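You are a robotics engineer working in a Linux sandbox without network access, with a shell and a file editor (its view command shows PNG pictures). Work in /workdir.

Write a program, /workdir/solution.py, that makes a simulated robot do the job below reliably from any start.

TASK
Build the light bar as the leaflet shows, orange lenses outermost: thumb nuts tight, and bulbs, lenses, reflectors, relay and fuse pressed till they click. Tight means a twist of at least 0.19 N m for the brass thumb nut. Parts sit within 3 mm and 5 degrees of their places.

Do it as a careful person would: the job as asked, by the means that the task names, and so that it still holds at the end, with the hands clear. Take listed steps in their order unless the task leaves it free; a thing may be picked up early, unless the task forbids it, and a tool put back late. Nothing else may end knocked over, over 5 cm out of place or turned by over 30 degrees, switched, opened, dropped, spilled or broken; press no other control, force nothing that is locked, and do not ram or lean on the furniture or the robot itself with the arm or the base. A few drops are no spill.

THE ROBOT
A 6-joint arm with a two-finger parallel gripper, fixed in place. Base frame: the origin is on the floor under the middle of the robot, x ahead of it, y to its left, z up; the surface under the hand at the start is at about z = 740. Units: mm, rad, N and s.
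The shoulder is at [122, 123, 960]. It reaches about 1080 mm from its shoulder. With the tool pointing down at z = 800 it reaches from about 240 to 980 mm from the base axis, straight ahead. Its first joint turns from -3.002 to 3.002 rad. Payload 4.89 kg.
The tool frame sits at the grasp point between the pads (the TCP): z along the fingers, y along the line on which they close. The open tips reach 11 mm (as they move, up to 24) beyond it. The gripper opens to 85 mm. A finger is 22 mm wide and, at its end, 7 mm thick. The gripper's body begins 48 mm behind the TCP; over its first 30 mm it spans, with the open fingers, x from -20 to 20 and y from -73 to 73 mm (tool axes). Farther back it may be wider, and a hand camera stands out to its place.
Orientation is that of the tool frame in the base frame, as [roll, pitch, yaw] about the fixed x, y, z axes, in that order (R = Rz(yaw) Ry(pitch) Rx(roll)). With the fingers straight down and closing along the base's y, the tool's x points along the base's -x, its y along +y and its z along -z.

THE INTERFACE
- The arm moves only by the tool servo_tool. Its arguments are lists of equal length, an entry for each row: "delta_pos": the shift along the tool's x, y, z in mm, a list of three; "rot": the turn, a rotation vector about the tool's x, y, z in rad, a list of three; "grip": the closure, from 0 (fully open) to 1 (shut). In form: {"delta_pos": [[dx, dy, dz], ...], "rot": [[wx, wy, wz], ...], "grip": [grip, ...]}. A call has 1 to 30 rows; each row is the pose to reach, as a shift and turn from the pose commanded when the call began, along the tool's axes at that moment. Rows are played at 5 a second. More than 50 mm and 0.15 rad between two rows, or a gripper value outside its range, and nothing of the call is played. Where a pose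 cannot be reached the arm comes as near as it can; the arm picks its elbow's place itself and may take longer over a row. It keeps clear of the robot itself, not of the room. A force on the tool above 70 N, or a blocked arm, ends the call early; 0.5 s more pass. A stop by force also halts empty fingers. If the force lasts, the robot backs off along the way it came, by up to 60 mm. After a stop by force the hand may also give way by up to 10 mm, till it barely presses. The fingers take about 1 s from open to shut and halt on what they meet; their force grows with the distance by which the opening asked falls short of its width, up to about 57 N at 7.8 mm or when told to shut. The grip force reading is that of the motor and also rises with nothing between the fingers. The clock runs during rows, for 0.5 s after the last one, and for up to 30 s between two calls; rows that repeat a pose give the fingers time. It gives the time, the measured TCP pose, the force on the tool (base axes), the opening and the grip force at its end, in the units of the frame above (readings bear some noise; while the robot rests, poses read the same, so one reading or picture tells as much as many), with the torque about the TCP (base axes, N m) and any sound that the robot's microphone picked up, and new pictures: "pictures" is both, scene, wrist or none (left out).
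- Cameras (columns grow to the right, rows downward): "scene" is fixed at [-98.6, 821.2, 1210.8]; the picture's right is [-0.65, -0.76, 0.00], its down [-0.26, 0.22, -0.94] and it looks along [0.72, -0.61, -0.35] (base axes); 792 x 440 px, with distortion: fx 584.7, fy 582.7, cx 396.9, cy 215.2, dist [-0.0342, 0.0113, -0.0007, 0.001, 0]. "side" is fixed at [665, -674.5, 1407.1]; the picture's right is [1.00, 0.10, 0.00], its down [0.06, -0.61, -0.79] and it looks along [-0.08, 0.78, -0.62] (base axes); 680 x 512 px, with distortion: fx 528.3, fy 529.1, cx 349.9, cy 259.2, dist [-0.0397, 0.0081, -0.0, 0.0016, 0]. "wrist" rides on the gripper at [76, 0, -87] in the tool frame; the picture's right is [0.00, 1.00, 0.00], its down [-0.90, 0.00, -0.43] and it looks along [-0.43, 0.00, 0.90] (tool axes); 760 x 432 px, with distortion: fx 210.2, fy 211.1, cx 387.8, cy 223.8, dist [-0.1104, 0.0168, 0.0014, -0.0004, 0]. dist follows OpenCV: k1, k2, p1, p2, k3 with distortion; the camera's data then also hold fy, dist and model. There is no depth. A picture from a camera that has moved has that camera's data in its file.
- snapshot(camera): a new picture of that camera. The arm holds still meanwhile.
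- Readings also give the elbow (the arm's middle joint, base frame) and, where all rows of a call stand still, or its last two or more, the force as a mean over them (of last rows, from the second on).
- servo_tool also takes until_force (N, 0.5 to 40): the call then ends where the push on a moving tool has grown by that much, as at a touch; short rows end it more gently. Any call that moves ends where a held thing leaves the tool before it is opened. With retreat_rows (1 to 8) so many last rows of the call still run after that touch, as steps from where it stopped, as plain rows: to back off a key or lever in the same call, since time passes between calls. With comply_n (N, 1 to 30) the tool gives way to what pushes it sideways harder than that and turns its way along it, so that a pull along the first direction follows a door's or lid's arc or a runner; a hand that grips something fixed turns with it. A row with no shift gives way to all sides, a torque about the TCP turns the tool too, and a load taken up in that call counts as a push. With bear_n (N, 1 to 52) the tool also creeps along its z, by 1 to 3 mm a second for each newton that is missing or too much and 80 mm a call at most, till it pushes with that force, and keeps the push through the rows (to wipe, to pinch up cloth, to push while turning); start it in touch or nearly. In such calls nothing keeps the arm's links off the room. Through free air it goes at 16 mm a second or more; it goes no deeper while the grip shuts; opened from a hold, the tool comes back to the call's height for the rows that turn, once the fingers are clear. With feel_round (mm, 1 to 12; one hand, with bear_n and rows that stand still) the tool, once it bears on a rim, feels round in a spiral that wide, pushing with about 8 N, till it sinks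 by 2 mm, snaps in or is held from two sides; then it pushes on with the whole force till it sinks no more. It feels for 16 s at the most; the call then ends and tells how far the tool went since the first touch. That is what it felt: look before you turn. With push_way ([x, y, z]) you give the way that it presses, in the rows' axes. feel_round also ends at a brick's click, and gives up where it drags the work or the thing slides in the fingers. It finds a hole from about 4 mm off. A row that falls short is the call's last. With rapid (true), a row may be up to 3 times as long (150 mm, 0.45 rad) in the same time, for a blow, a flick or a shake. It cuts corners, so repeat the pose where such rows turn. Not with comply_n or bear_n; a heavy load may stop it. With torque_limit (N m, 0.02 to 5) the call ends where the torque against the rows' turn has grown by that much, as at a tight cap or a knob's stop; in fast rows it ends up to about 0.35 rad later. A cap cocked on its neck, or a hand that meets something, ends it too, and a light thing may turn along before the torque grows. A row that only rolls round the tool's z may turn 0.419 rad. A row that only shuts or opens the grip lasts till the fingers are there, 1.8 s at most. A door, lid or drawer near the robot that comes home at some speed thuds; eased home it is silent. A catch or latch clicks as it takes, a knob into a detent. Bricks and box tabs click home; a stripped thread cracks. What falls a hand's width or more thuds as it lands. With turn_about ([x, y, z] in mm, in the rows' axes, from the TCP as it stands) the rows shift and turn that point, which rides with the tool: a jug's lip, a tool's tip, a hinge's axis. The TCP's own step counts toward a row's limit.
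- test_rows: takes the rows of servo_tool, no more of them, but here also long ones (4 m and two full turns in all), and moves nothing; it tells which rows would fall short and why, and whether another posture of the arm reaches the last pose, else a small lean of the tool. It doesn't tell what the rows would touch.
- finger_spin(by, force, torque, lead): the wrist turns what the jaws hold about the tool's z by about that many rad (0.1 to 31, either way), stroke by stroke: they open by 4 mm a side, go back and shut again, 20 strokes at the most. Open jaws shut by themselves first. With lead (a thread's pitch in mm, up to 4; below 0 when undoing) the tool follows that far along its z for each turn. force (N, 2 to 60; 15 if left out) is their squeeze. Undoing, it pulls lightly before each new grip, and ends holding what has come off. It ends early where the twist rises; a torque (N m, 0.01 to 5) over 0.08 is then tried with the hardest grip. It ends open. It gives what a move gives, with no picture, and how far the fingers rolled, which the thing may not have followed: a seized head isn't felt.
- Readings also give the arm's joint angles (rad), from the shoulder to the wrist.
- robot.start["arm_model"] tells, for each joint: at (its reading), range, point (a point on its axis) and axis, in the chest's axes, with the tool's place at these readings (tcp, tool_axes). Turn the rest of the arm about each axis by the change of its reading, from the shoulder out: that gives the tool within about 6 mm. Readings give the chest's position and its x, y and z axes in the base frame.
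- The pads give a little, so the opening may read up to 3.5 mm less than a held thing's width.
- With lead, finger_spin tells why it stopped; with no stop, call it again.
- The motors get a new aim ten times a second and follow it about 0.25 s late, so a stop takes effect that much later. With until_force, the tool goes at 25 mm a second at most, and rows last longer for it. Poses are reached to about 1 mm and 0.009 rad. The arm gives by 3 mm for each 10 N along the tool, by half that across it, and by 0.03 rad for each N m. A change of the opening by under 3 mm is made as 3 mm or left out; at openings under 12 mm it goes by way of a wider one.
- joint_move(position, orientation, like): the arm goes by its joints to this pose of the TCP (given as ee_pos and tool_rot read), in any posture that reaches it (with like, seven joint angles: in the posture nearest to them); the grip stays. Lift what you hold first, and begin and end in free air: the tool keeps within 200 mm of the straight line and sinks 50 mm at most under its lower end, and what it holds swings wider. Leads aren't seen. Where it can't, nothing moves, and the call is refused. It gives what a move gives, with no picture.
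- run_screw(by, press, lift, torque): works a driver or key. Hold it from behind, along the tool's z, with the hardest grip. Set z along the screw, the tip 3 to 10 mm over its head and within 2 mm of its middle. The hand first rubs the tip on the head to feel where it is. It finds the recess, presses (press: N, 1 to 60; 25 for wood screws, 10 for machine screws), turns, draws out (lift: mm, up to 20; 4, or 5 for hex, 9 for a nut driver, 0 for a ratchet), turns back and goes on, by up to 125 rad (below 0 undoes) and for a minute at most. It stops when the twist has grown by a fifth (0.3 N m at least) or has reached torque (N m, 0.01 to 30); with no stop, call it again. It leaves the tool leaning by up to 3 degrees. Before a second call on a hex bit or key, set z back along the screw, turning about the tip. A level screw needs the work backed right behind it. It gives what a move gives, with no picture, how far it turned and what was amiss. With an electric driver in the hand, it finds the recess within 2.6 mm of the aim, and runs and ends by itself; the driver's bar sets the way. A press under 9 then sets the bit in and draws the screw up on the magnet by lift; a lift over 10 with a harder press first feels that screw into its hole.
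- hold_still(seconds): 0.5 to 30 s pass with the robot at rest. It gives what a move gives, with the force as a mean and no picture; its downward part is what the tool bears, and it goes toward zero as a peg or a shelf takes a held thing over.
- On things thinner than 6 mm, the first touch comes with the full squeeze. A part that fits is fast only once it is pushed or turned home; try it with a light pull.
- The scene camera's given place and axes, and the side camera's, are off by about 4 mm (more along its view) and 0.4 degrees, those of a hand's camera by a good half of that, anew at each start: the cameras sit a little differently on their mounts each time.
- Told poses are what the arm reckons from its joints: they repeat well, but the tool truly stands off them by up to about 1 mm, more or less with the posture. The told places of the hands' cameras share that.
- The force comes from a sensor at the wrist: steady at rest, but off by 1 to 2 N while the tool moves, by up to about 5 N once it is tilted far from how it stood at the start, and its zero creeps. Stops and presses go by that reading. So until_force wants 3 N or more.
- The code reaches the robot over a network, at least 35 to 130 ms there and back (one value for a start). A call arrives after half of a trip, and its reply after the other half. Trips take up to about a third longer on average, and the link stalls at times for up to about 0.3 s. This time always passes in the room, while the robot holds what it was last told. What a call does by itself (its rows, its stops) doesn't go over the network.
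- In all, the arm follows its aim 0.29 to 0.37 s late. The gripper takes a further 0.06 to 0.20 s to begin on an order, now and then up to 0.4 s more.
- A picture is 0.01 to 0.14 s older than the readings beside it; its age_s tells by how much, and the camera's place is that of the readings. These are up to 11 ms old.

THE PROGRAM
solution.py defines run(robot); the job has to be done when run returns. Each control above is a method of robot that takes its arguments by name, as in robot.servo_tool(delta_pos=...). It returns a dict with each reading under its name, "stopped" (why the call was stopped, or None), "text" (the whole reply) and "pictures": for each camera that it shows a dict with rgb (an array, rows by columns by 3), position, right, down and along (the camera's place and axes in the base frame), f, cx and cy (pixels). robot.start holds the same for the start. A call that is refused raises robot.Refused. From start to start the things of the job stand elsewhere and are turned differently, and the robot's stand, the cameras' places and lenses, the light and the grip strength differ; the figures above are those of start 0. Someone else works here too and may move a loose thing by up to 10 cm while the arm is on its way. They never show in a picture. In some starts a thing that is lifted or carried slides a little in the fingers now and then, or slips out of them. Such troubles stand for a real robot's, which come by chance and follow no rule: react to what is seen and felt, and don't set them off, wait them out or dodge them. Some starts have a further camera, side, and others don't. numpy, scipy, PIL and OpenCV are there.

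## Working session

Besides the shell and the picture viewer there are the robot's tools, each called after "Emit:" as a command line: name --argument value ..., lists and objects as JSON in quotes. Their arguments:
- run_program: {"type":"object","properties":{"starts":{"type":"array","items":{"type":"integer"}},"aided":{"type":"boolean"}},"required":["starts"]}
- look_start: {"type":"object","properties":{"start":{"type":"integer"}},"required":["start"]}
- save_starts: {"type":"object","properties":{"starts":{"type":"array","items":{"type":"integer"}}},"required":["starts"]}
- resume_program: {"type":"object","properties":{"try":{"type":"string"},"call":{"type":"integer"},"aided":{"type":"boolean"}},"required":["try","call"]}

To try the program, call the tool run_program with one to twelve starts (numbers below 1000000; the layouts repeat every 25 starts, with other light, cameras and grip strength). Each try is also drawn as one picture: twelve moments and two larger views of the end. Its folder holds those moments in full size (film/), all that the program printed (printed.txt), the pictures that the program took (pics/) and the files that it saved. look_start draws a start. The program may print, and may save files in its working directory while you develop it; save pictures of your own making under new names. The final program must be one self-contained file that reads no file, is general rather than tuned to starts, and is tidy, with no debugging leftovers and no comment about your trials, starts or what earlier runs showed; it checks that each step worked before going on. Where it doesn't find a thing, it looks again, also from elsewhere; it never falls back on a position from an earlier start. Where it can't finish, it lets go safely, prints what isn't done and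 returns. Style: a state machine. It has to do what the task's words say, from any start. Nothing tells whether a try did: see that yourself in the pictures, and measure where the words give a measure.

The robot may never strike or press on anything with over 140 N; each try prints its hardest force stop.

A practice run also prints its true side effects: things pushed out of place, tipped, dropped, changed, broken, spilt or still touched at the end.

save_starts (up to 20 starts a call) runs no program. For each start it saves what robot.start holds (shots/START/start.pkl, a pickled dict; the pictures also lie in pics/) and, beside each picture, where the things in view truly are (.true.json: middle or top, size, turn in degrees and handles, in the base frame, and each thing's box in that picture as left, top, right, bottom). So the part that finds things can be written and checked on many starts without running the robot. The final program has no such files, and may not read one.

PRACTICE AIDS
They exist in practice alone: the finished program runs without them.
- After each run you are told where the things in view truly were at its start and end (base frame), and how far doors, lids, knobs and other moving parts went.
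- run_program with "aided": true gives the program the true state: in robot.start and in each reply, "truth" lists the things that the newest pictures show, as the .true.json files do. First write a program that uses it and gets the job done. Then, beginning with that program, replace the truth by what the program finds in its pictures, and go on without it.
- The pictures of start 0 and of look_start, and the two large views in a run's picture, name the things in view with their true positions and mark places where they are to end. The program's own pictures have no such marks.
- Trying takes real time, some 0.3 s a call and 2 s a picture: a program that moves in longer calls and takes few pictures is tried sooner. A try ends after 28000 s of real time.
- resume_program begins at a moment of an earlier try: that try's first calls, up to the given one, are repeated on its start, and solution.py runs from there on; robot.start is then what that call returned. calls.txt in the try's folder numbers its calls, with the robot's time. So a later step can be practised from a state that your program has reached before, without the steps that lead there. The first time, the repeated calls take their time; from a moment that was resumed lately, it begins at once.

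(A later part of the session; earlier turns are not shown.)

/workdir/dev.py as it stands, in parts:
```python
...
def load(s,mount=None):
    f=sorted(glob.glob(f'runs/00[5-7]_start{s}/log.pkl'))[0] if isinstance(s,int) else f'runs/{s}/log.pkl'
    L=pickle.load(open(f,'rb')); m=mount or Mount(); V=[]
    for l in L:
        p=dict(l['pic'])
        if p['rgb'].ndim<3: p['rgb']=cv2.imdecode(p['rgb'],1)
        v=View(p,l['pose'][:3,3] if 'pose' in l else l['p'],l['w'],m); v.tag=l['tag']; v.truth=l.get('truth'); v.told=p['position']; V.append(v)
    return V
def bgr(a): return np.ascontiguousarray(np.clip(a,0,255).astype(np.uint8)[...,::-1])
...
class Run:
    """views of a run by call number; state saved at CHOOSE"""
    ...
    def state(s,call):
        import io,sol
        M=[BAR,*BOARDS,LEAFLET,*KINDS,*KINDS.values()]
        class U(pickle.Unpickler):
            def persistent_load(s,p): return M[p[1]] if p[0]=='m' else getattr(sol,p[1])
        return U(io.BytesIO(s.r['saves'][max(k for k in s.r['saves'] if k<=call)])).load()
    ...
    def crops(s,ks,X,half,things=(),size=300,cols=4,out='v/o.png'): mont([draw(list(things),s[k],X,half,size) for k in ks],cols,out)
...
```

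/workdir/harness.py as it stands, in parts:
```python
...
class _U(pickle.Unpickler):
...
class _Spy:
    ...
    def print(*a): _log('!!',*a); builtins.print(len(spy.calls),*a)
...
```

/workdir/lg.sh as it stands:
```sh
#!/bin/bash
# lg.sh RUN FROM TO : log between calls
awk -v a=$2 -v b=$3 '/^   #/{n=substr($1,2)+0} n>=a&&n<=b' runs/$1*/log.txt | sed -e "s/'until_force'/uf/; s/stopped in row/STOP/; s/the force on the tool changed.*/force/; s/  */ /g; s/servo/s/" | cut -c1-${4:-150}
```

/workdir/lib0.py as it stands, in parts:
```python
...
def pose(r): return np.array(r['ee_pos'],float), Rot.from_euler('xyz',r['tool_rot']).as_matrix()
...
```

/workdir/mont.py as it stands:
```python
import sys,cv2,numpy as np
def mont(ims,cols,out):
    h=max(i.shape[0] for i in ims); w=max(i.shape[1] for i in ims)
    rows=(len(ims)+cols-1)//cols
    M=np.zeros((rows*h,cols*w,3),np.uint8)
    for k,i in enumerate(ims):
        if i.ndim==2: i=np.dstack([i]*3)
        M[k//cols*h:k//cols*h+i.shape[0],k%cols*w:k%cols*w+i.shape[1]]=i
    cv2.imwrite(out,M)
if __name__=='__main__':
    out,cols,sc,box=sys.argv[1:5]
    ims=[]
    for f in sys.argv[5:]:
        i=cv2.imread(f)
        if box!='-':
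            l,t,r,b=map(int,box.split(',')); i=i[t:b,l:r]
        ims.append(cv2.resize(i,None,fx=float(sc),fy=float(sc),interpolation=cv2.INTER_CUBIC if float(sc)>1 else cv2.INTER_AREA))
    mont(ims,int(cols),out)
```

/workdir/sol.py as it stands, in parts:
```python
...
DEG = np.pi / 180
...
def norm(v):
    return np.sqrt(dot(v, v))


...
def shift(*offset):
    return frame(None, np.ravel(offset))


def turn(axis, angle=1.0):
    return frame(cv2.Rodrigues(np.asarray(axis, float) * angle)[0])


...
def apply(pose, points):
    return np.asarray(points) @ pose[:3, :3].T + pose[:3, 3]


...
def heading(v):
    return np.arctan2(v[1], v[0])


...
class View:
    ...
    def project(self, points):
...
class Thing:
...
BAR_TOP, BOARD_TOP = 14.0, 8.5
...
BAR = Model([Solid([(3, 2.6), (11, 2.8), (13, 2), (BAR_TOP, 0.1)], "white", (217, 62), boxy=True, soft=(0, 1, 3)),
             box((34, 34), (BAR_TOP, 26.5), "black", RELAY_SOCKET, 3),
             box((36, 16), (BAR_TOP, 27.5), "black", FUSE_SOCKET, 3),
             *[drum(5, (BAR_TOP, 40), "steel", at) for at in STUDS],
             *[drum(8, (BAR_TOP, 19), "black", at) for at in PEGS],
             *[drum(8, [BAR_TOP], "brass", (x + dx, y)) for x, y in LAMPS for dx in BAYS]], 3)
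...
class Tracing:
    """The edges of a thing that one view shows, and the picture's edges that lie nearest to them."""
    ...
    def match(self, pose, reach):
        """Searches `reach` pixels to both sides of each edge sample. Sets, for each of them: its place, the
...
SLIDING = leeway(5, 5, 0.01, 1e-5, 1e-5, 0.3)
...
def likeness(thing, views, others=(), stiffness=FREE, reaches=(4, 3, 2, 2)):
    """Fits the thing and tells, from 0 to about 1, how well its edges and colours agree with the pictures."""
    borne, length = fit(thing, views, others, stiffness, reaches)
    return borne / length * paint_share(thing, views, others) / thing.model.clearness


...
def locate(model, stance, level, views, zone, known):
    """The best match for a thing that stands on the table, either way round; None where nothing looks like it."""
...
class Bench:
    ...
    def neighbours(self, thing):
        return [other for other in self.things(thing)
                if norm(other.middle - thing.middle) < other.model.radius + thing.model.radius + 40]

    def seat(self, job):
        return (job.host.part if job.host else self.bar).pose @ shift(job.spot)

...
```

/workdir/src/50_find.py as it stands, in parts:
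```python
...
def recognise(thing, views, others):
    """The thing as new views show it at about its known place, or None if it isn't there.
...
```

```bash
cd /workdir && ./lg.sh 035_start112 533 612 118 | grep -E "^[A-Z!]|part|held|height|bear|STOP|heard|like (refl|bar)|uf: 40" | sed 's/ real.*//; s/Mz[-0-9.]* //; s/ g[0-9.]* / /' | head -90; ./lg.sh 035_start105 88 97 110
```

```text
 #533 t1210 s1 {uf: 4} [580.4, 103.6, 778.3] F[-2.4, 1.4, 2.9] w43.2 STOP 1: force
 #534 t1212 s6 {'bear_n': 3} [580.4, 103.6, 778.3] F[-2.3, 1.3, 2.9] w43.2 
 #535 t1214 s6 {'bear_n': 10} [580.4, 103.6, 777.8] F[-4.9, 1.7, 11.7] w43.2 
 #536 t1216 s6 {'bear_n': 25} [580.5, 103.5, 776.5] F[-3.6, 1.5, 24.1] w43.2 
 height -0.7
 height -0.7
PUSH right reflector @536
 #544 t1226 s9 {uf: 5.0} [586.8, 98.2, 789.5] F[0.2, -0.3, 1.7] w0.0 STOP 7: force
 #545 t1229 s8 {'bear_n': 12} [586.8, 98.1, 789.1] F[0.8, 0.0, 10.6] w0.0 
 #546 t1231 s8 {'bear_n': 30} [587.0, 98.1, 788.0] F[-5.2, 2.1, 30.7] w0.0 heard: snap
CHECK right reflector @548
 like reflector 0.42 d[-2.42 2.28 -0.1 ] r[-0.09 -0.04 0.05]
 like reflector 0.20 d[-0.71 0.8 -0.18] r[-0.04 -0.41 0.21]
!! right reflector: the part isn't in its place
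RECOVER right reflector @552
FIND_BAR right reflector @552
INSPECT right reflector @555
 part [579.02 102.27 758.73] z[-0. 0. 1.] 0.92 move 3.3 final=True skew 0 lean 0,0 w43.8 open60 tip[0. 0. 0.97]
PICK right reflector @558
 like reflector 0.98 d[0.69 0.4 0. ] r[0. 0. 0.]
ALIGN right reflector @561
 #562 t1263 s5 {uf: 40} [579.2, 104.2, 793.8] F[3.0, 2.8, -13.0] w43.2 
!! right reflector: the part is stuck
RECOVER right reflector @564
INSPECT right reflector @564
 part [579.27 101.32 758.78] z[ 0.05 -0.01 1. ] 0.98 move 3.9 final=True skew 0 lean 3,0 w43.8 open60 tip[0. 0. 1.88]
PICK right reflector @568
 like reflector 0.94 d[-1.31 0.54 0. ] r[ 0. -0. -0.]
ALIGN right reflector @571
 #572 t1288 s5 {uf: 40} [578.9, 102.6, 798.5] F[3.2, 3.0, -13.0] w43.2 
!! right reflector: the part is stuck
RECOVER right reflector @574
INSPECT right reflector @574
 part [577.25 99.81 758.9 ] z[-0. 0. 1.] 1.03 move 3.3 final=True skew 0 lean 0,0 w43.8 open60 tip[0. 0. 0.97]
PICK right reflector @578
 like reflector 1.07 d[0.06 0.46 0.01] r[0. 0. 0.]
ALIGN right reflector @581
 #582 t1312 s8 {uf: 40} [577.7, 100.9, 812.7] F[0.0, -0.3, 0.8] w44.0 heard: pop
 held 0.87 d[ 0.53 -0.57 0.53] r[-0.08 0.6 0. ] at[581.87 99.89 794.99]
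 like bar 0.89 d[-4.77 -3.45 0. ] r[ 0. -0. -0.06]
 held 1.03 d[ 0.06 -0.22 0.18] r[-0.04 0.63 0. ] at[577.15 97.28 769.1 ]
 like bar 0.97 d[ 0.26 -0.21 0. ] r[-0. 0. -0.05]
INSERT right reflector @585
 height 7.2
 #586 t1317 s5 {uf: 4} [577.7, 98.1, 783.4] F[0.2, -0.6, 1.3] w44.0 STOP 4: force
 #587 t1319 s6 {'bear_n': 3} [577.7, 98.1, 783.4] F[-0.1, -0.6, 3.9] w44.0 
 #588 t1321 s6 {'bear_n': 10} [577.7, 98.1, 783.4] F[-1.6, -0.4, 8.8] w44.0 
 #589 t1322 s6 {'bear_n': 25} [578.3, 97.8, 781.9] F[-4.7, 2.5, 25.9] w44.0 
 height 4.2
 #591 t1336 s5 {'bear_n': 8, 'feel_round': 3} [575.3, 100.0, 778.5] F[-1.0, -0.7, 5.3] w44.0 STOP 5: it 
 height 0.8
 #592 t1336 s1 {uf: 4} [575.2, 100.0, 778.7] F[0.2, -0.2, 1.3] w44.0 STOP 1: force
 #593 t1338 s6 {'bear_n': 3} [575.3, 99.9, 778.6] F[0.2, -0.4, 3.4] w44.0 
 #594 t1340 s6 {'bear_n': 10} [575.4, 99.9, 778.0] F[-1.8, -0.7, 8.8] w44.0 
 #595 t1342 s6 {'bear_n': 25} [575.3, 99.7, 776.5] F[-7.9, -3.2, 24.3] w44.0 heard: snap
 height -1.2
PRESS right reflector @595
PUSH right reflector @595
CHECK right reflector @597
 like reflector 0.68 d[-0.64 0.17 -0.13] r[ 0.13 -0.02 -0.04]
INSPECT relay @598
 part [540.05 469.52 762.46] z[0. 1. 0.] 0.80 move 3.3 final=True skew 0 lean -44,45 w27.4 open43 tip[-0.87 0. 23.18]
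PICK relay @601
ALIGN relay @604
 #605 t1365 s4 {uf: 40} [538.8, 491.6, 796.3] F[-1.1, -0.2, -0.2] w28.0 
 held 1.44 d[-0.91 0.03 6.61] r[0. 7.07 0. ] at[704.41 179.95 789.36]
 like bar 1.49 d[-1.56 1.35 -0. ] r[-0. -0. -0.06]
 held 1.34 d[ 0.05 0.02 -0.06] r[0. 0.05 0. ] at[704.95 185.22 790.32]
 like bar 1.41 d[ 0.61 0.19 -0.02] r[ 0. -0. 0.03]
INSERT relay @608
 height 13.2
 #609 t1374 s8 {uf: 4} [714.0, 199.1, 807.0] F[-1.5, 0.1, 1.4] w28.0 STOP 8: force
 #610 t1376 s6 {'bear_n': 3} [714.0, 199.1, 807.0] F[-2.3, -0.4, 4.0] w28.0 
 #611 t1378 s6 {'bear_n': 10} [714.1, 199.2, 807.0] F[-3.3, -1.1, 8.7] w28.0 
 #612 t1380 s6 {'bear_n': 25} [714.2, 199.2, 807.0] F[-5.1, -0.6, 24.6] w28.0 
 height 4.0
 height 4.0
PRESS relay @612
 #88 t260 s3P [314.8, 689.2, 838.9] F[0.6, 2.1, 0.4] Mz-0.01 w84.7 g0.1 
 part [231.18 615.98 757.65] z[ 0. -0. 1.] 0.97 move 2.6 final=True skew 0 lean 0,0 w23.6 open40 tip[0. 0. 7.5
PICK left outer thumb nut @88 real466
 #89 t264 s5P [231.4, 616.1, 836.5] F[-0.3, 0.8, -0.2] Mz0.0 w39.1 g0.0 
 like thumb nut 0.96 d[ 0.86 -0.02 0. ] r[-0. 0. 0.]
 #90 t267 s13 {uf: 5.0} [231.7, 616.3, 780.2] F[-0.9, 1.1, 0.2] Mz0.02 w39.1 g0.0 
 #91 t268 s1 [231.7, 616.3, 780.3] F[-0.6, 1.4, 0.5] Mz0.01 w24.0 g46.7 
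ALIGN left outer thumb nut @91 real474
 #92 t270 s6 {uf: 40} [231.4, 616.2, 808.1] F[0.0, 1.0, -0.4] Mz-0.01 w0.0 g27.1 STOP 6: the held thing left t
 #93 t272 s8 [231.5, 616.4, 790.6] F[-2.6, -5.7, 24.9] Mz0.01 w0.0 g36.5 
 #94 t273 s1 [231.5, 616.4, 790.6] F[0.0, -0.8, 4.8] Mz0.02 w0.0 g36.2 
 #95 t274 s1 [231.5, 616.4, 790.7] F[0.5, 0.5, 0.3] Mz0.02 w0.0 g36.2 
 #96 t275 s1 [231.5, 616.4, 790.6] F[-0.1, 0.0, 0.2] Mz0.02 w32.9 g0.1 
!! left outer thumb nut: the part is stuck
RECOVER left outer thumb nut @96 real487
INSPECT left outer thumb nut @96 real487
 #97 t277 s3 [231.6, 616.0, 836.0] F[-0.2, 0.6, -0.3] Mz-0.01 w32.9 g0.1 
```

```bash
cd /workdir && ./lg.sh 035_start112 520 532 118 | grep -E "part|held|height|bear|STOP|like" | sed 's/Mz[-0-9.]* //; s/ g[0-9.]* / /'; cat > t12.py <<'E'
import pickle,io
exec(open('sol.py').read()+open('harness.py').read())
rec=pickle.load(open('runs/035_start112/rec.pkl','rb'))
for k in sorted(rec['saves']):
    if k<440: continue
    bench,jobs,mount,start,_=_U(io.BytesIO(rec['saves'][k])).load()
    print(k,bench.bar.pose[:3,3],round(heading(bench.bar.pose[:3,0])/DEG,2),bench.seat(jobs[17])[:3,3])
E
OMP_NUM_THREADS=1 python t12.py; sed -n 1,30p dev.py | cut -c1-200
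```

```text
 held 1.01 d[ 0.51 -0.35 0.35] r[ 0.05 0.07 -0.01] at[585.07 98.02 811.27]
 like bar 0.84 d[-1.22 -0.13 0. ] r[ 0. -0. 0.54]
 held 1.05 d[ 0.05 -0.14 -0.01] r[ 0.06 -0.11 -0. ] at[585.69 97.79 769.28]
 like bar 0.73 d[-0.13 0.46 -0. ] r[-0. -0. 0.17]
 height 7.9
 #526 t1188 s5 {uf: 4} [586.1, 98.3, 782.7] F[0.5, -0.3, 0.9] w43.2 STOP 4: force
 #527 t1189 s6 {'bear_n': 3} [587.0, 98.3, 782.9] F[-0.2, -1.3, 3.4] w43.2 
 #528 t1191 s6 {'bear_n': 10} [587.1, 98.3, 782.9] F[-2.5, -0.3, 11.2] w43.2 
 #529 t1193 s6 {'bear_n': 25} [587.6, 97.9, 780.9] F[-1.6, -2.9, 22.5] w43.2 
 height 3.7
 #532 t1209 s5 {'bear_n': 8, 'feel_round': 3} [580.4, 103.5, 778.0] F[-2.7, 1.7, 5.5] w43.2 the tool wen
 height 0.8
441 [687.64 201.34 740.1 ] -120.16 [586.18  98.39 754.14]
460 [685.66 201.75 740.1 ] -120.14 [584.23  98.76 754.14]
480 [687.91 200.7  740.1 ] -120.21 [586.36  97.82 754.14]
497 [685.73 201.4  740.1 ] -120.27 [584.07  98.63 754.14]
515 [687.7  201.98 740.1 ] -120.11 [586.33  98.94 754.14]
552 [686.35 202.32 740.1 ] -119.4 [586.27  98.03 754.14]
555 [684.94 202.19 740.11] -120.92 [582.11 100.6  754.15]
564 [684.94 202.19 740.11] -120.92 [582.11 100.6  754.15]
574 [684.94 202.19 740.11] -120.92 [582.11 100.6  754.15]
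598 [680.43 198.53 740.11] -121.03 [577.41  97.14 754.15]
628 [679.48 200.08 740.11] -121.07 [576.4   98.75 754.15]
640 [679.48 200.08 740.11] -121.07 [576.4   98.75 754.15]
682 [678.01 197.84 740.11] -121.37 [574.39  97.06 754.15]
685 [680.58 198.68 740.11] -121.15 [577.35  97.49 754.11]
688 [680.58 198.68 740.11] -121.15 [577.35  97.49 754.11]
716 [675.73 195.54 740.11] -120.55 [573.58  93.27 754.11]
from sol import *
import pickle,glob,json,time,sys
from mont import mont
np.set_printoptions(precision=2,suppress=True,linewidth=170)
def load(s,mount=None):
    f=sorted(glob.glob(f'runs/00[5-7]_start{s}/log.pkl'))[0] if isinstance(s,int) else f'runs/{s}/log.pkl'
    L=pickle.load(open(f,'rb')); m=mount or Mount(); V=[]
    for l in L:
        p=dict(l['pic'])
        if p['rgb'].ndim<3: p['rgb']=cv2.imdecode(p['rgb'],1)
        v=View(p,l['pose'][:3,3] if 'pose' in l else l['p'],l['w'],m); v.tag=l['tag']; v.truth=l.get('truth'); v.told=p['position']; V.append(v)
    return V
def bgr(a): return np.ascontiguousarray(np.clip(a,0,255).astype(np.uint8)[...,::-1])
def table_frame(V):
    g=[np.array(t['centre']) for t in V[0].truth if 'gasket' in t['name']]
    u=unit(g[0]-g[1]); return frame(np.column_stack([np.cross(u,Z),u,Z]),[*((g[0]+g[1])/2)[:2],740])
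def mosaic(V,F,xs,ys,z):
    P=apply(F,np.stack(np.broadcast_arrays(xs[:,None],ys[None],z),-1))
    best=np.full(P.shape[:2],1e9); im=np.zeros(P.shape)
    for v in V:
        d=np.where(v.shows(P),norm(P-v.eye),1e10); m=d<best; best[m]=d[m]; im[m]=v.sample(v.project(P))[m]
    return im
def draw(things,v,X,half,size=300,flip=True,dots=True):
    u,w=v.project(np.array(X,float)); h=half*v.focal[0]/norm(np.array(X)-v.eye)
    s=size/(2*h); M=np.array([[s,0,size/2-s*u],[0,s,size/2-s*w]])
    im=cv2.warpAffine(v.rgb,M,(size,size),flags=cv2.INTER_CUBIC); im=bgr(im*min(2.2,120/im.mean()))
    for t in things:
        tr=Tracing(t,v,[o for o in things if o is not t])
        for p in v.project(apply(t.pose,t.model.points[tr.index])):
            cv2.circle(im,tuple(np.round((M@[*p,1])*16).astype(int)),12,(0,255,0),-1,cv2.LINE_AA,4)
```

```bash
cd /workdir && sed -n 31,70p dev.py | cut -c1-220; cat src/40_fit.py | sed -n 1,160p
```

```text
    return np.ascontiguousarray(im[::-1,::-1]) if flip else im
def truepose(t,model):
    return shift(t['centre'])@turn(Z,t['yaw']*DEG)@shift(-model.middle)
def measure(sets,sel,names):
    """sets: (thing,views,others); sel(P,ways)->mask; names: dict name-> fn(P)->displacement field"""
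    A=[];b=[];W=[]
    for th,V,O in sets:
        for t in trace(th,V,O):
            t.match(th.pose,3); P=th.model.points[t.index]; m=sel(P,th.model.ways[t.index])
            if m.sum()==0: continue
            g=t.slope[m]@th.pose[:3,:3]
            A.append(np.column_stack([(f(P[m])*g).sum(1) for f in names.values()])); b.append(t.offset[m]); W.append(t.weight[m]*(1+t.offset[m]**2))
    A=np.vstack(A);b=np.concatenate(b);W=np.concatenate(W); x=np.zeros(A.shape[1])
    for sg in (2,1,.5,.4,.4,.4):
        w=W/(1+((A@x-b)/sg)**2); x=np.linalg.solve((A.T*w)@A+np.eye(len(x))*.1,(A.T*w)@b)
    return ' '.join(f'{k}{v:+.2f}' for k,v in zip(names,x))+f'  n={len(b)} res={np.median(np.abs(A@x-b)):.2f}'
def ring(sets,z,at=(0,0),rad=1e3,rin=0,round_=False):
    c=np.array([*at,0]); sel=lambda P,w:(np.abs(P[:,2]-z)<.01)&(norm(P[:,:2]-at)<rad)&(norm(P[:,:2]-at)>rin)&(np.abs(w[:,2])<.01)
    n={'dx':lambda P:X,'dy':lambda P:Y,'dz':lambda P:Z}
    P=sets[0][0].model.points; P=P[sel(P,sets[0][0].model.ways)]; h=np.abs(P-c).max(0)
    if round_: n['dD']=lambda P:unit((P-c)*[1,1,0])/2
    else: n['dX']=lambda P:(P-c)*X/h[0]/2; n['dY']=lambda P:(P-c)*Y/h[1]/2
    print('ring z',z,at,2*h[:2],measure(sets,sel,n))
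def loadc(s):
    V=load(s); m,b=pickle.load(open('mounts_ba.pkl','rb'))[s if isinstance(s,int) else int(s.split('start')[1])]; V[0].mount.pose=m
    return V,Thing(BAR,b)
def rest(model,R,xy,z):
    P=R@shift(-model.middle); return shift(*xy,z-apply(P,model.corners)[:,2].min())@P
def brute(model,views,xy,z,Rs,yaws,others=()):
    out=[]
    for R in Rs:
        for y in yaws:
            th=Thing(model,rest(model,turn(Z,y*DEG)@R,xy,z)); sc=fit(th,views,others,LEVEL,(8,6,4,3,2)); out.append((sc,th))
    out.sort(key=lambda o:-o[0]); th=out[0][1]; sc=fit(th,views,others); print([round(o[0],2) for o in out[:4]],round(sc,2),th.middle,th.pose[:3,2],th.pose[:3,0]); return th
def shape_fit(build,par,sets,its=(3,3,2,2,2),sig=2.0):
    """sets: [thing,views,others,stiffness]"""
    par=dict(par); p0=np.array(list(par.values()),float); keys=list(par)
    for reach in its:
        M=build(**par); D=[]
        for k in keys:
# ---------------------------------------------------------------- fitting models to pictures

def visible(points, view, things):
    shown = view.shows(points)
    for thing in things:
        if shown.any():
            shown[shown] = ~thing.hides(points[shown], view.eye)
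    return shown


class Tracing:
    """The edges of a thing that one view shows, and the picture's edges that lie nearest to them."""

    def __init__(self, thing, view, others):
        index = thing.model.outline(apply(inverse(thing.pose), view.eye))
        self.index = index[visible(apply(thing.pose, thing.model.points[index]), view, [thing, *others])]
        self.model, self.view = thing.model, view

    def match(self, pose, reach):
        """Searches `reach` pixels to both sides of each edge sample. Sets, for each of them: its place, the
        picture's shift for a shift in space, the offset found, its weight, and how well the edge is borne out."""
        self.points = apply(pose, self.model.points[self.index])
        pixel, *moved = self.view.project(self.points + np.vstack([np.zeros(3), np.eye(3) / 4])[:, None])
        jacobian = np.stack(moved - pixel, axis=-1) * 4
        along = np.einsum("nik,nk->ni", jacobian, self.model.ways[self.index] @ pose[:3, :3].T)
        self.length = norm(along) * self.model.lengths[self.index]
        along = unit(along)
        across = along[:, ::-1] * [1, -1]
        self.slope = np.einsum("ni,nik->nk", across, jacobian)
        steps = np.arange(-reach - 1, reach + 1.1, 0.5)
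        strip = self.view.sample(pixel[:, None, None] + across[:, None, None] * steps[:, None]
                                 + along[:, None, None] * np.array([-0.75, 0.75])[:, None, None])
        profile = strip[:, 0] + strip[:, 1]
        rise = norm(profile[:, 2:] - profile[:, :-2]) ** 2 / 4
        skew = norm(strip[:, 1, 1:-1] - strip[:, 0, 1:-1]) ** 2 / 2.25
        contrast = np.maximum(rise - 2 * skew, 0) / (rise + (2.5 + 0.01 * norm(profile[:, 1:-1])) ** 2)
        linear = norm(profile[:, 2:] ** 2 - profile[:, :-2] ** 2) ** 2
        left, peak, right = linear[:, :-2], linear[:, 1:-1], linear[:, 2:]
        offset = steps[2:-2] + 0.25 * (right - left) / np.maximum(2 * peak - left - right, 1e-6)
        strength = contrast[:, 1:-1] * ((peak >= left) & (peak > right))
        best = np.arange(len(pixel)), (strength * np.exp(-(offset / reach) ** 2)).argmax(1)
        self.offset = np.clip(offset[best], -reach, reach)
        self.support = strength[best] * np.exp(-(self.offset / 1.0) ** 2)
        self.weight = strength[best] * self.length / (1 + (3 * self.offset / reach) ** 2)
        gap = pixel[cKDTree(pixel).query(pixel, min(7, len(pixel)))[1]] - pixel[:, None]
        beside, ahead = np.abs(dot(gap, across[:, None])), np.abs(dot(gap, along[:, None]))
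        self.weight[((beside > 0.4 + 0.5 * ahead) & (beside < 3)).any(1)] *= 0.25
        return self

    def rows(self, pivot):
        return np.hstack([self.slope, np.cross(self.points - pivot, self.slope)])


def trace(thing, views, others):
    tracings = [Tracing(thing, view, others) for view in views]
    return [tracing for tracing in tracings if len(tracing.index) > 5]


def solve_step(rows, offsets, weights, stiffness, drift):
    """A least-squares step that also pulls back the drift from the first guess, as stiffly as given."""
    weighted = rows.T * weights
    return np.linalg.solve(weighted @ rows + stiffness, weighted @ offsets - stiffness @ drift)


def leeway(*sigmas, axes=np.eye(3)):
    """The stiffness that lets a fit shift and turn about this much along and about the given axes."""
    both = np.kron(np.eye(2), axes)
    return both @ np.diag(np.array(sigmas, float) ** -2) @ both.T


FREE = leeway(5, 5, 5, 0.3, 0.3, 0.3)
SLIDING = leeway(5, 5, 0.01, 1e-5, 1e-5, 0.3)
FAIR, GOOD = 0.5, 0.85  # of likeness


def fit(thing, views, others=(), stiffness=FREE, reaches=(4, 3, 2, 2), rounds=2):
    """Moves the thing till its edges lie on those of the pictures.
    Returns the length in pixels of the edges that do, and that of all its edges in view."""
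    drift, tracings = np.zeros(6), []
    for reach in reaches:
        tracings = trace(thing, views, others)
        for _ in range(rounds if tracings else 0):
            pivot = thing.middle
            rows = np.vstack([tracing.match(thing.pose, reach).rows(pivot) for tracing in tracings])
            step = solve_step(rows, np.concatenate([t.offset for t in tracings]),
                              np.concatenate([t.weight for t in tracings]), stiffness, drift)
            thing.pose = shift(step[:3]) @ about(pivot, turn(step[3:])) @ thing.pose
            drift += step
    return sum(t.support @ t.length for t in tracings), sum(t.length.sum() for t in tracings) + 10


def skin_seen(thing, view, others=()):
    """The places of the thing's skin that the view shows, and their paints."""
    points, normals = apply(thing.pose, thing.model.skin), thing.model.normals @ thing.pose[:3, :3].T
    shown = (dot(normals, unit(view.eye - points)) > 0.35) & (thing.model.paints != BITS["any"])
    shown[shown] = visible(points[shown] + 0.3 * normals[shown], view, [thing, *others])
    return points[shown], thing.model.paints[shown]


def paint_share(thing, views, others=()):
    """The share of the thing's skin that has the right colour in the pictures."""
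    right, total = 0, 3
    for view in views:
        points, paints = skin_seen(thing, view, others)
        right += np.count_nonzero(view.lookup(points, view.paints) & (paints | BITS["any"]))
        total += len(points)
    return right / total


def likeness(thing, views, others=(), stiffness=FREE, reaches=(4, 3, 2, 2)):
    """Fits the thing and tells, from 0 to about 1, how well its edges and colours agree with the pictures."""
    borne, length = fit(thing, views, others, stiffness, reaches)
    return borne / length * paint_share(thing, views, others) / thing.model.clearness


def merit(thing, views, others, reaches):
    """Fits the thing, sets its likeness, and tells how much of the pictures it explains."""
    borne, length = fit(thing, views, others, FREE, reaches)
    share = paint_share(thing, views, others)
    thing.likeness = borne / length * share / thing.model.clearness
    return (borne - 0.12 * length) * share


def evolve(poses, brood, chance, pivot, spreads, score):
    """Tries random steps from each pose, turning it about a point of its own; returns the best with their scores."""
    tries = np.repeat(poses, brood, axis=0)
    steps = chance.normal(0, 1, (len(tries), 6)) * spreads
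    steps[::brood] = 0
    pivots = tries[:, :3, :3] @ pivot + tries[:, :3, 3] + steps[:, :3]
    tries[:, :3, :3] = Rotation.from_rotvec(steps[:, 3:]).as_matrix() @ tries[:, :3, :3]
    tries[:, :3, 3] = pivots - tries[:, :3, :3] @ pivot
    scores = score(tries).reshape(-1, brood)
    return tries[np.arange(len(poses)) * brood + scores.argmax(1)], scores.max(1)


def calibrate(mount, thing, views):
    """Finds how the camera sits on the hand from views of one thing with the hand turned and leaning."""
    stiffness = np.diag(np.array([10, 10, 3, 1e-4, 1e-4, 0.1, 3, 3, 3, 0.01, 0.01, 0.01]) ** -2.0)
    drift = np.zeros(12)
    for reach in (10, 8, 6, 4, 3, 2, 2, 2):
        tracings = [tracing.match(thing.pose, reach) for tracing in trace(thing, views, ())]
        rows = np.vstack([np.hstack([t.rows(thing.pose[:3, 3]),
                                     -t.rows(t.view.eye) @ np.kron(np.eye(2), t.view.tool[:3, :3])])
                          for t in tracings])
        step = solve_step(rows, np.concatenate([t.offset for t in tracings]),
                          np.concatenate([t.weight for t in tracings]), stiffness, drift)
        thing.pose, mount.pose = nudged(thing.pose, step[:6]), nudged(mount.pose, step[6:])
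        drift += step


def balance(mount, thing, views):
    """Takes the camera's white from a thing that is mostly white."""
    colours = np.vstack([view.lookup(skin_seen(thing, view)[0], view.rgb) for view in views])
    colours = colours[(colours.max(1) < 248) & (colours.min(1) > 100)]
    if len(colours) > 300:
        mount.white = np.median(colours / colours.mean(1, keepdims=True), axis=0)
    for view in views:
        vars(view).pop("paints", None)
```

```bash
cd /workdir && grep -n -A22 "^class Run" dev.py | cut -c1-200; grep -n -A16 "^def locate" src/*.py | cut -d- -f3- | cut -c1-140
```

```text
104:class Run:
105-    """views of a run by call number; state saved at CHOOSE"""
106-    def __init__(s,name):
107-        import io
108-        s.dir=sorted(glob.glob(f'runs/{name}*'))[0]; s.r=pickle.load(open(s.dir+'/rec.pkl','rb')); s.calls=s.r['calls']
109-        F=sorted(glob.glob(s.dir+'/pics/*_wrist.png'),key=lambda f:int(f.split('/')[-1].split('_')[0]))
110-        K=[i+1 for i,c in enumerate(s.calls) if 'wrist' in c[2]['pictures']]; s.files=dict(zip(K,F[-len(K):])); s.mount=s.state(max(s.r['saves']))[2] if s.r['saves'] else Mount()
111-    def state(s,call):
112-        import io,sol
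113-        M=[BAR,*BOARDS,LEAFLET,*KINDS,*KINDS.values()]
114-        class U(pickle.Unpickler):
115-            def persistent_load(s,p): return M[p[1]] if p[0]=='m' else getattr(sol,p[1])
116-        return U(io.BytesIO(s.r['saves'][max(k for k in s.r['saves'] if k<=call)])).load()
117-    def __getitem__(s,k):
118-        q=s.calls[k-1][2]; p=dict(q['pictures']['wrist'],rgb=cv2.imread(s.files[k])[...,::-1]); return View(p,np.array(q['ee_pos']),q['grip_width'],s.mount)
119-    def crops(s,ks,X,half,things=(),size=300,cols=4,out='v/o.png'): mont([draw(list(things),s[k],X,half,size) for k in ks],cols,out)
120-    def whole(s,ks,cols=2,sc=1,out='v/o.png'): mont([cv2.resize(cv2.imread(s.files[k]),None,fx=sc,fy=sc,interpolation=cv2.INTER_AREA) for k in ks],cols,out)
src/45_sweep.py:56:def locate(model, stance, level, views, zone, known):
    """The best match for a thing that stands on the table, either way round; None where nothing looks like it."""
    found = []
    for pose, yaw in itertools.product(sweep(model, stance, level, views, zone, known, 5, 3), (0, np.pi)):
        thing = Thing(model, about(pose[:3, 3], turn(Z, yaw)) @ pose)
        near = sorted(views, key=lambda view: norm(view.eye - pose[:3, 3]))[:6]
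        thing.likeness = likeness(thing, near, (), SLIDING, (7, 5, 3, 2))
        found.append(thing)
    return max(found, key=lambda thing: thing.likeness, default=None)


def thickness(plate):
    return plate.solids[0].profile[-1, 0]


def rummage(model, point, views, known):
    """The likeliest poses of a plate that lies anyhow near a point, found by random steps toward blurred edges."""
```

```bash
cd /workdir && cat > t13.py <<'E'
from dev import *
R=Run('035_start112')
for at,ks in ((555,(553,554,555)),(685,(683,684,685))):
    bench=R.state(at)[0]; V=[R[k] for k in ks]; old=R.state(at-3)[0]
    def rep(n,t,l): print(n,t.pose[:2,3],round(heading(t.pose[:3,0])/DEG,2),round(l,2))
    t=Thing(BAR,old.bar.pose); rep('known',t,likeness(t,V,(),SLIDING))
    t=Thing(BAR,old.bar.pose); rep('known+fitted',t,likeness(t,V,old.fitted,SLIDING))
    t=Thing(BAR,old.bar.pose); rep('wide',t,likeness(t,V,old.fitted,SLIDING,(10,8,6,4,3,2)))
    f=locate(BAR,shift(Z*bench.level),bench.level+BAR_TOP-1,V,old.bar.middle+np.outer((-130,130),X+Y),()); rep('found',f,f.likeness)
    t=Thing(BAR,shift(678,201,740.1)@turn(Z,-121.6*DEG)); rep('true',t,likeness(t,V,(),SLIDING))
bench=R.state(555)[0]; v=R[554]; im=bgr(v.rgb).copy(); tr=Tracing(bench.bar,v,[])
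im=cv2.resize(im,None,fx=2,fy=2)
for p in v.project(apply(bench.bar.pose,BAR.points[tr.index])): cv2.circle(im,tuple(np.round(2*p+.5).astype(int)),1,(0,255,0),-1)
cv2.imwrite('v/o.png',im[100:750,350:1200])
E
OMP_NUM_THREADS=1 python t13.py
```

```text
known [684.94 202.19] -120.92 0.43
known+fitted [684.86 202.1 ] -120.95 0.79
wide [684.4  201.94] -121.18 0.8
found [685.07 202.71] -121.06 0.42
true [678.13 201.42] -122.55 0.18
known [679.35 196.99] -121.34 0.38
known+fitted [679.35 196.89] -121.25 0.81
wide [680.59 198.72] -121.13 0.83
found [680.35 198.48] -121.28 0.37
true [680.09 198.7 ] -121.45 0.39
```

View /workdir/v/o.png

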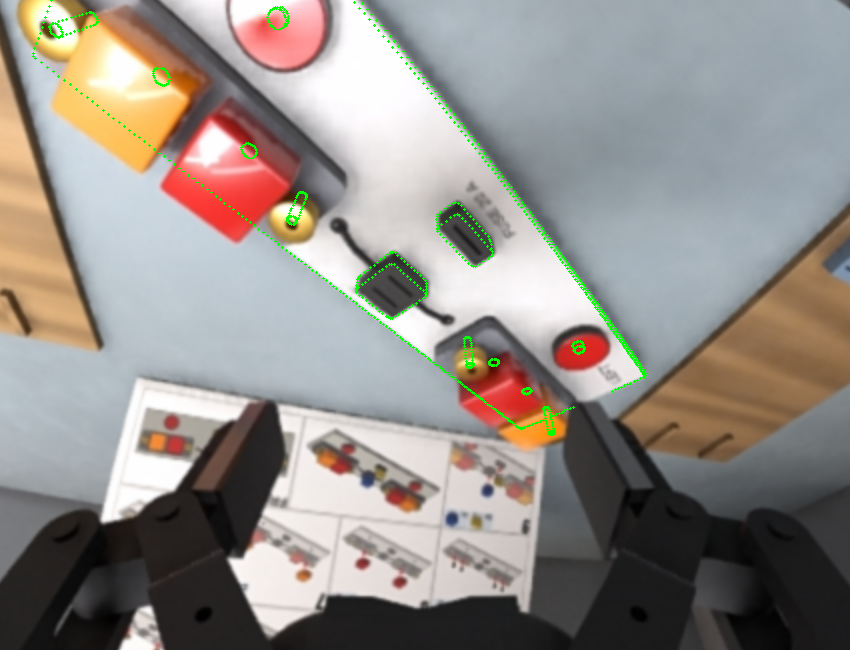

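```bash
cd /workdir && python sm.py 035_start104 360 460 | cut -c1-170; cat > t13.py <<'E'
from dev import *
R=Run('035_start104'); ks=[k for k in R.files if 384<k<418]; print(ks)
R.crops([k for k in ks if k>388],[833,325.6,785],35,size=300,cols=3)
E
OMP_NUM_THREADS=1 python t13.py
```

```text
h1.9 h1.8 snap 
L inner bulb @374 r1809 [614,617,747] z0.0 L1.72 A4.6 (-14,14) +16 !! the fingers missed the part 
L inner bulb @381 r1830 [620,611,748] z0.0 L0.94 F7.2 (52,-37) +9 h0.3 h0.4 !! the part isn't fast yet 
FIND_BAR L inner bulb @416 r2011 
L inner bulb @419 r2017 [828,313,779] z0.1 L1.74 F7.7 (29,-59) +9 h1.0 h0.9 snap|stops s 
R outer bulb @438 r2086 [693,-41,756] z-0.0 L1.59 F7.4 (37,-52) +4 h0.8 h0.7 snap|stops s pop|stops so snap|stops s 
R inner bulb @458 r2172
[385, 386, 390, 391, 416, 417]
```

View /workdir/v/o.png

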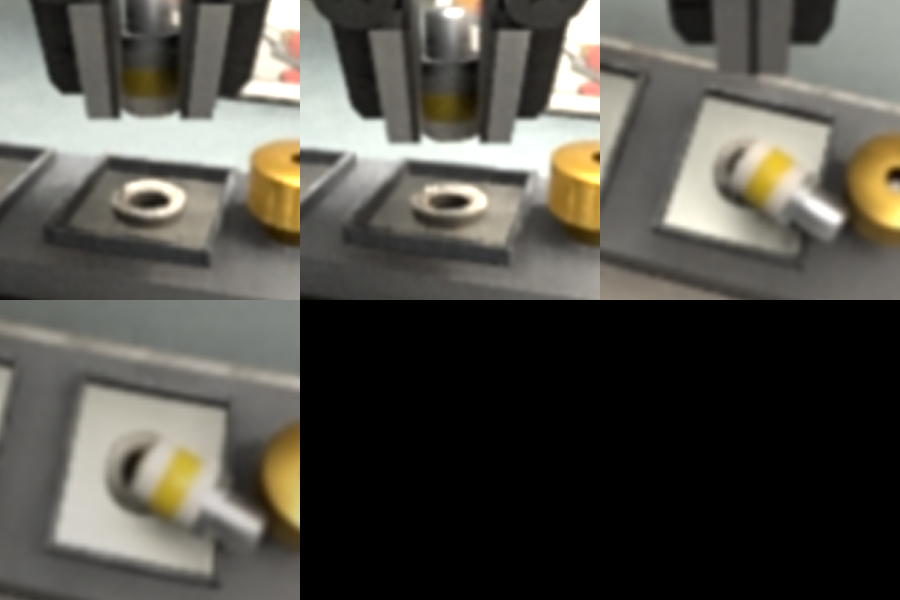

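```bash
cd /workdir && sed -n '/^def resting/,$p' src/50_find.py | head -5; grep -n "^def " src/50_find.py; sed -n '/^def recognise/,/^def discover/p' src/50_find.py; sed -n '/^def find_in_hand/,$p' src/50_find.py; grep -n "clearness\|^BULB" -A1 src/35_models.py src/30_solids.py | cut -c1-170
```

```text
77:def alike(model, pose, other, limit):
83:def identify(point, ray, searches, layers, others, hint=None):
116:def blot(layers, thing):
131:def open_layers(views, known):
139:def blob_rays(view, layer, bits):
150:def discover(views, known, searched):
174:def recognise(thing, views, others):
189:def find_in_hand(model, in_hand, skew, view):
def recognise(thing, views, others):
    """The thing as new views show it at about its known place, or None if it isn't there.
    A poor match may turn out to be another part of like colour."""
    if thing.model in PLATES:
        return confirm_plate(thing.model, thing.pose, views, others)
    search, layers = SEARCHES[thing.model], open_layers(views, others)
    heart = apply(thing.pose, search.heart)
    seen = identify(heart, Z, [search], layers, others, thing.pose)
    if seen and seen.likeness < GOOD:
        bits = next(bits for bits in BLOBS if bits & search.bit)
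        rivals = [other for other in SEARCHES.values() if other.bit & bits and other is not search]
        return identify(heart, Z, [search, *rivals], layers, others, seen.pose) if rivals else seen
    return seen


def find_in_hand(model, in_hand, skew, view):
    """A held part as the view shows it. The fingers leave it free only to slide and turn between them, unless they
    took it with a skew, some of which may be left. Of a round part, only a shift across the view can be told."""
    pads, expected = apply(view.tool, Z * (finger_tip(view.opening) - 6)), view.tool @ in_hand
    across, play = view.tool[:3, 1], 0.003 + abs(skew) / 2
    side = unit(np.cross(across, pads - view.eye))
    sight = np.cross(side, across)
    deep, swivel = (0.1, 0.004) if model in ROUND else (0.5, 0.03)
    stiffness = leeway(0.5, 0.2 + 20 * abs(skew), deep, play, swivel, play, axes=np.column_stack([side, across, sight]))

    def fitted(change, reaches):
        thing = Thing(model, change @ expected)
        thing.likeness = likeness(thing, [view], (), stiffness, reaches)
        return thing

    changes = [about(pads, turn(Z, -share * skew)) for share in (0.3, 0.6, 1) if skew]
    if model in ROUND:
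        changes += [shift(slide * side) for slide in np.arange(-10, 11, 2)]
    else:
        changes += [shift(slide * side + depth * sight) @ about(pads, turn(across, tilt / model.radius))
                    for slide, depth in ((0, 0), (4, 0), (-4, 0), (0, 5), (5, 6), (-5, 6), (0, -5))
                    for tilt in (0, -4, 4)]
    held = fitted(np.eye(4), (3, 2, 2))
    reaches = (3, 2) if model in ROUND else (6, 4, 2)
    slid = max((fitted(change, reaches) for change in changes), key=lambda thing: thing.likeness)
    slid = fitted(slid.pose @ inverse(expected), (3, 2, 2))
    return slid if slid.likeness > 1.15 * held.likeness + 0.05 else held


def find_in_hand(model, in_hand, skew, view):
    """A held part as the view shows it. The fingers leave it free only to slide and turn between them, unless they
    took it with a skew, some of which may be left. Of a round part, only a shift across the view can be told."""
    pads, expected = apply(view.tool, Z * (finger_tip(view.opening) - 6)), view.tool @ in_hand
    across, play = view.tool[:3, 1], 0.003 + abs(skew) / 2
    side = unit(np.cross(across, pads - view.eye))
    sight = np.cross(side, across)
    deep, swivel = (0.1, 0.004) if model in ROUND else (0.5, 0.03)
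    stiffness = leeway(0.5, 0.2 + 20 * abs(skew), deep, play, swivel, play, axes=np.column_stack([side, across, sight]))

    def fitted(change, reaches):
        thing = Thing(model, change @ expected)
        thing.likeness = likeness(thing, [view], (), stiffness, reaches)
        return thing

    changes = [about(pads, turn(Z, -share * skew)) for share in (0.3, 0.6, 1) if skew]
    if model in ROUND:
        changes += [shift(slide * side) for slide in np.arange(-10, 11, 2)]
    else:
        changes += [shift(slide * side + depth * sight) @ about(pads, turn(across, tilt / model.radius))
                    for slide, depth in ((0, 0), (4, 0), (-4, 0), (0, 5), (5, 6), (-5, 6), (0, -5))
                    for tilt in (0, -4, 4)]
    held = fitted(np.eye(4), (3, 2, 2))
    reaches = (3, 2) if model in ROUND else (6, 4, 2)
    slid = max((fitted(change, reaches) for change in changes), key=lambda thing: thing.likeness)
    slid = fitted(slid.pose @ inverse(expected), (3, 2, 2))
    return slid if slid.likeness > 1.15 * held.likeness + 0.05 else held


src/35_models.py:42:BULB = Model([Solid([(0, 4), (1, 4.8), (10, 4.8)], "steel", soft=(0,)),
src/35_models.py-43-              Solid([(10, 6.3), (13, 6.9), (17, 6.9), (23.2, 6.9), (26.6, 6.9), (27.6, 6.3)],
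--
src/30_solids.py:91:    `clearness` is the share of its edges that a fair picture shows."""
src/30_solids.py-92-
src/30_solids.py:93:    def __init__(self, solids, step, clearness=0.5):
src/30_solids.py:94:        self.clearness = clearness
src/30_solids.py-95-        self.solids = [solid for solid in solids if not solid.flat]
```

```bash
cd /workdir && sed -n 83,115p src/50_find.py; cat > t13.py <<'E'
from dev import *
R=Run('035_start104'); ks=[k for k in R.files if 381<k<386]; V=[R[k] for k in ks]; print(ks)
bench=R.state(381)[0]; part=min(bench.loose,key=lambda t:norm(t.middle-[614,617,747])); O=bench.neighbours(part)
print(part.middle,part.pose[:3,2])
s=recognise(part,V,O); print(s.middle,s.pose[:3,2],s.likeness)
s2=recognise(s,V,O); print(s2.middle,s2.pose[:3,2],s2.likeness)
E
OMP_NUM_THREADS=1 python t13.py; python - <<'E'
import glob,re,collections,numpy as np
H=collections.defaultdict(list);P=collections.defaultdict(list)
for f in glob.glob('runs/03[15]*/log.txt')+glob.glob('runs/024*/log.txt'):
    for l in open(f):
        m=re.match(r'([A-Z_]+) (.*) @',l)
        if m and m[2]: st,j=m[1],m[2].split()[-1]
        m=re.match(r' +held (\S+)',l)
        if m and st=='ALIGN': H[j].append(float(m[1]))
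        m=re.match(r' +part .*\] (\S+) move',l)
        if m: P[j].append(float(m[1]))
for j in H: print(j,'held',sorted(H[j])[:8],np.median(H[j]),'part',sorted(P[j])[:6],np.median(P[j]))
E
```

```text
def identify(point, ray, searches, layers, others, hint=None):
    """The part that best explains the colour seen along a ray through a point, if any does."""
    views, results = list(layers), [(0, Thing(None, None), None)]
    others = [other for other in others if norm(other.middle - point) < other.model.radius + 50]

    def attempt(search, pose):
        thing = Thing(search.model, pose)
        worth = merit(thing, views, others, (5, 3, 2)) * max(search.cover(thing.pose[None], layers)[0], 0) ** 0.3
        if thing.model in (RED_LENS, ORANGE_LENS) and thing.pose[2, 2] < 0.5:
            worth *= 0.75
        if thing.cloud[:, 2].min() > TABLE_Z - 4 and search.shows_colour(thing, layers):
            results.append((worth, thing, search))
            results.sort(key=lambda result: -result[0])

    if hint is not None:
        attempt(searches[0], hint)
    for guess in (Search.flat_guesses, Search.tumbled_guesses, Search.flat_guesses):
        guesses = [(cover, search, pose) for search in searches for cover, pose in guess(search, point, ray, layers)]
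        most = max(cover for cover, _, _ in guesses)
        for cover, search, pose in guesses:
            if cover > max(0.5 * most, 25):
                attempt(search, pose)
        _, thing, search = results[0]
        for pose in search.mixups(thing.pose) if thing.likeness > 0.3 else ():
            attempt(search, pose)
        _, thing, search = results[0]
        if thing.likeness > GOOD or most < 25 or (search is None and guess is Search.tumbled_guesses):
            break
        if search:
            point, ray = apply(thing.pose, search.heart), Z
    return results[0][1] if results[0][1].likeness > FAIR else None


[383, 384, 385]
[613.81 617.11 747.35] [ 0.77 -0.63  0.  ]
[620.36 610.98 748.44] [-0.72  0.69 -0.08] 0.9411382548814912
[610.88 619.89 747.82] [ 0.75 -0.66  0.01] 1.7225712694070474
gasket held [1.11, 1.11, 1.12, 1.12, 1.13, 1.15, 1.15, 1.17] 1.42 part [0.97, 1.05, 1.19, 1.29, 1.29, 1.32] 1.53
back held [0.76, 0.78, 0.79, 0.81, 0.85, 0.86, 0.87, 0.87] 1.14 part [0.86, 0.97, 1.06, 1.08, 1.08, 1.1] 1.22
nut held [0.36, 0.38, 0.39, 0.4, 0.42, 0.43, 0.44, 0.45] 1.03 part [0.54, 0.67, 0.74, 0.76, 0.77, 0.77] 1.2
bulb held [0.19, 0.25, 0.25, 0.28, 0.31, 0.31, 0.34, 0.39] 1.2850000000000001 part [0.78, 0.8, 0.85, 0.94, 1.07, 1.08] 1.59
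lens held [0.55, 0.56, 0.57, 0.63, 0.67, 0.69, 0.7, 0.71] 1.22 part [0.64, 0.74, 0.77, 0.77, 0.82, 0.84] 1.18
reflector held [0.67, 0.68, 0.71, 0.72, 0.73, 0.73, 0.74, 0.74] 0.89 part [0.84, 0.86, 0.87, 0.9, 0.91, 0.91] 1.06
relay held [0.73, 0.81, 0.82, 0.96, 0.98, 0.99, 1.02, 1.02] 1.2 part [0.75, 0.8, 0.82, 0.84, 0.85, 0.88] 0.99
fuse held [0.9, 0.97, 1.1, 1.15, 1.17, 1.19, 1.2, 1.2] 1.29 part [1.11, 1.16, 1.19, 1.23, 1.23, 1.26] 1.37
```

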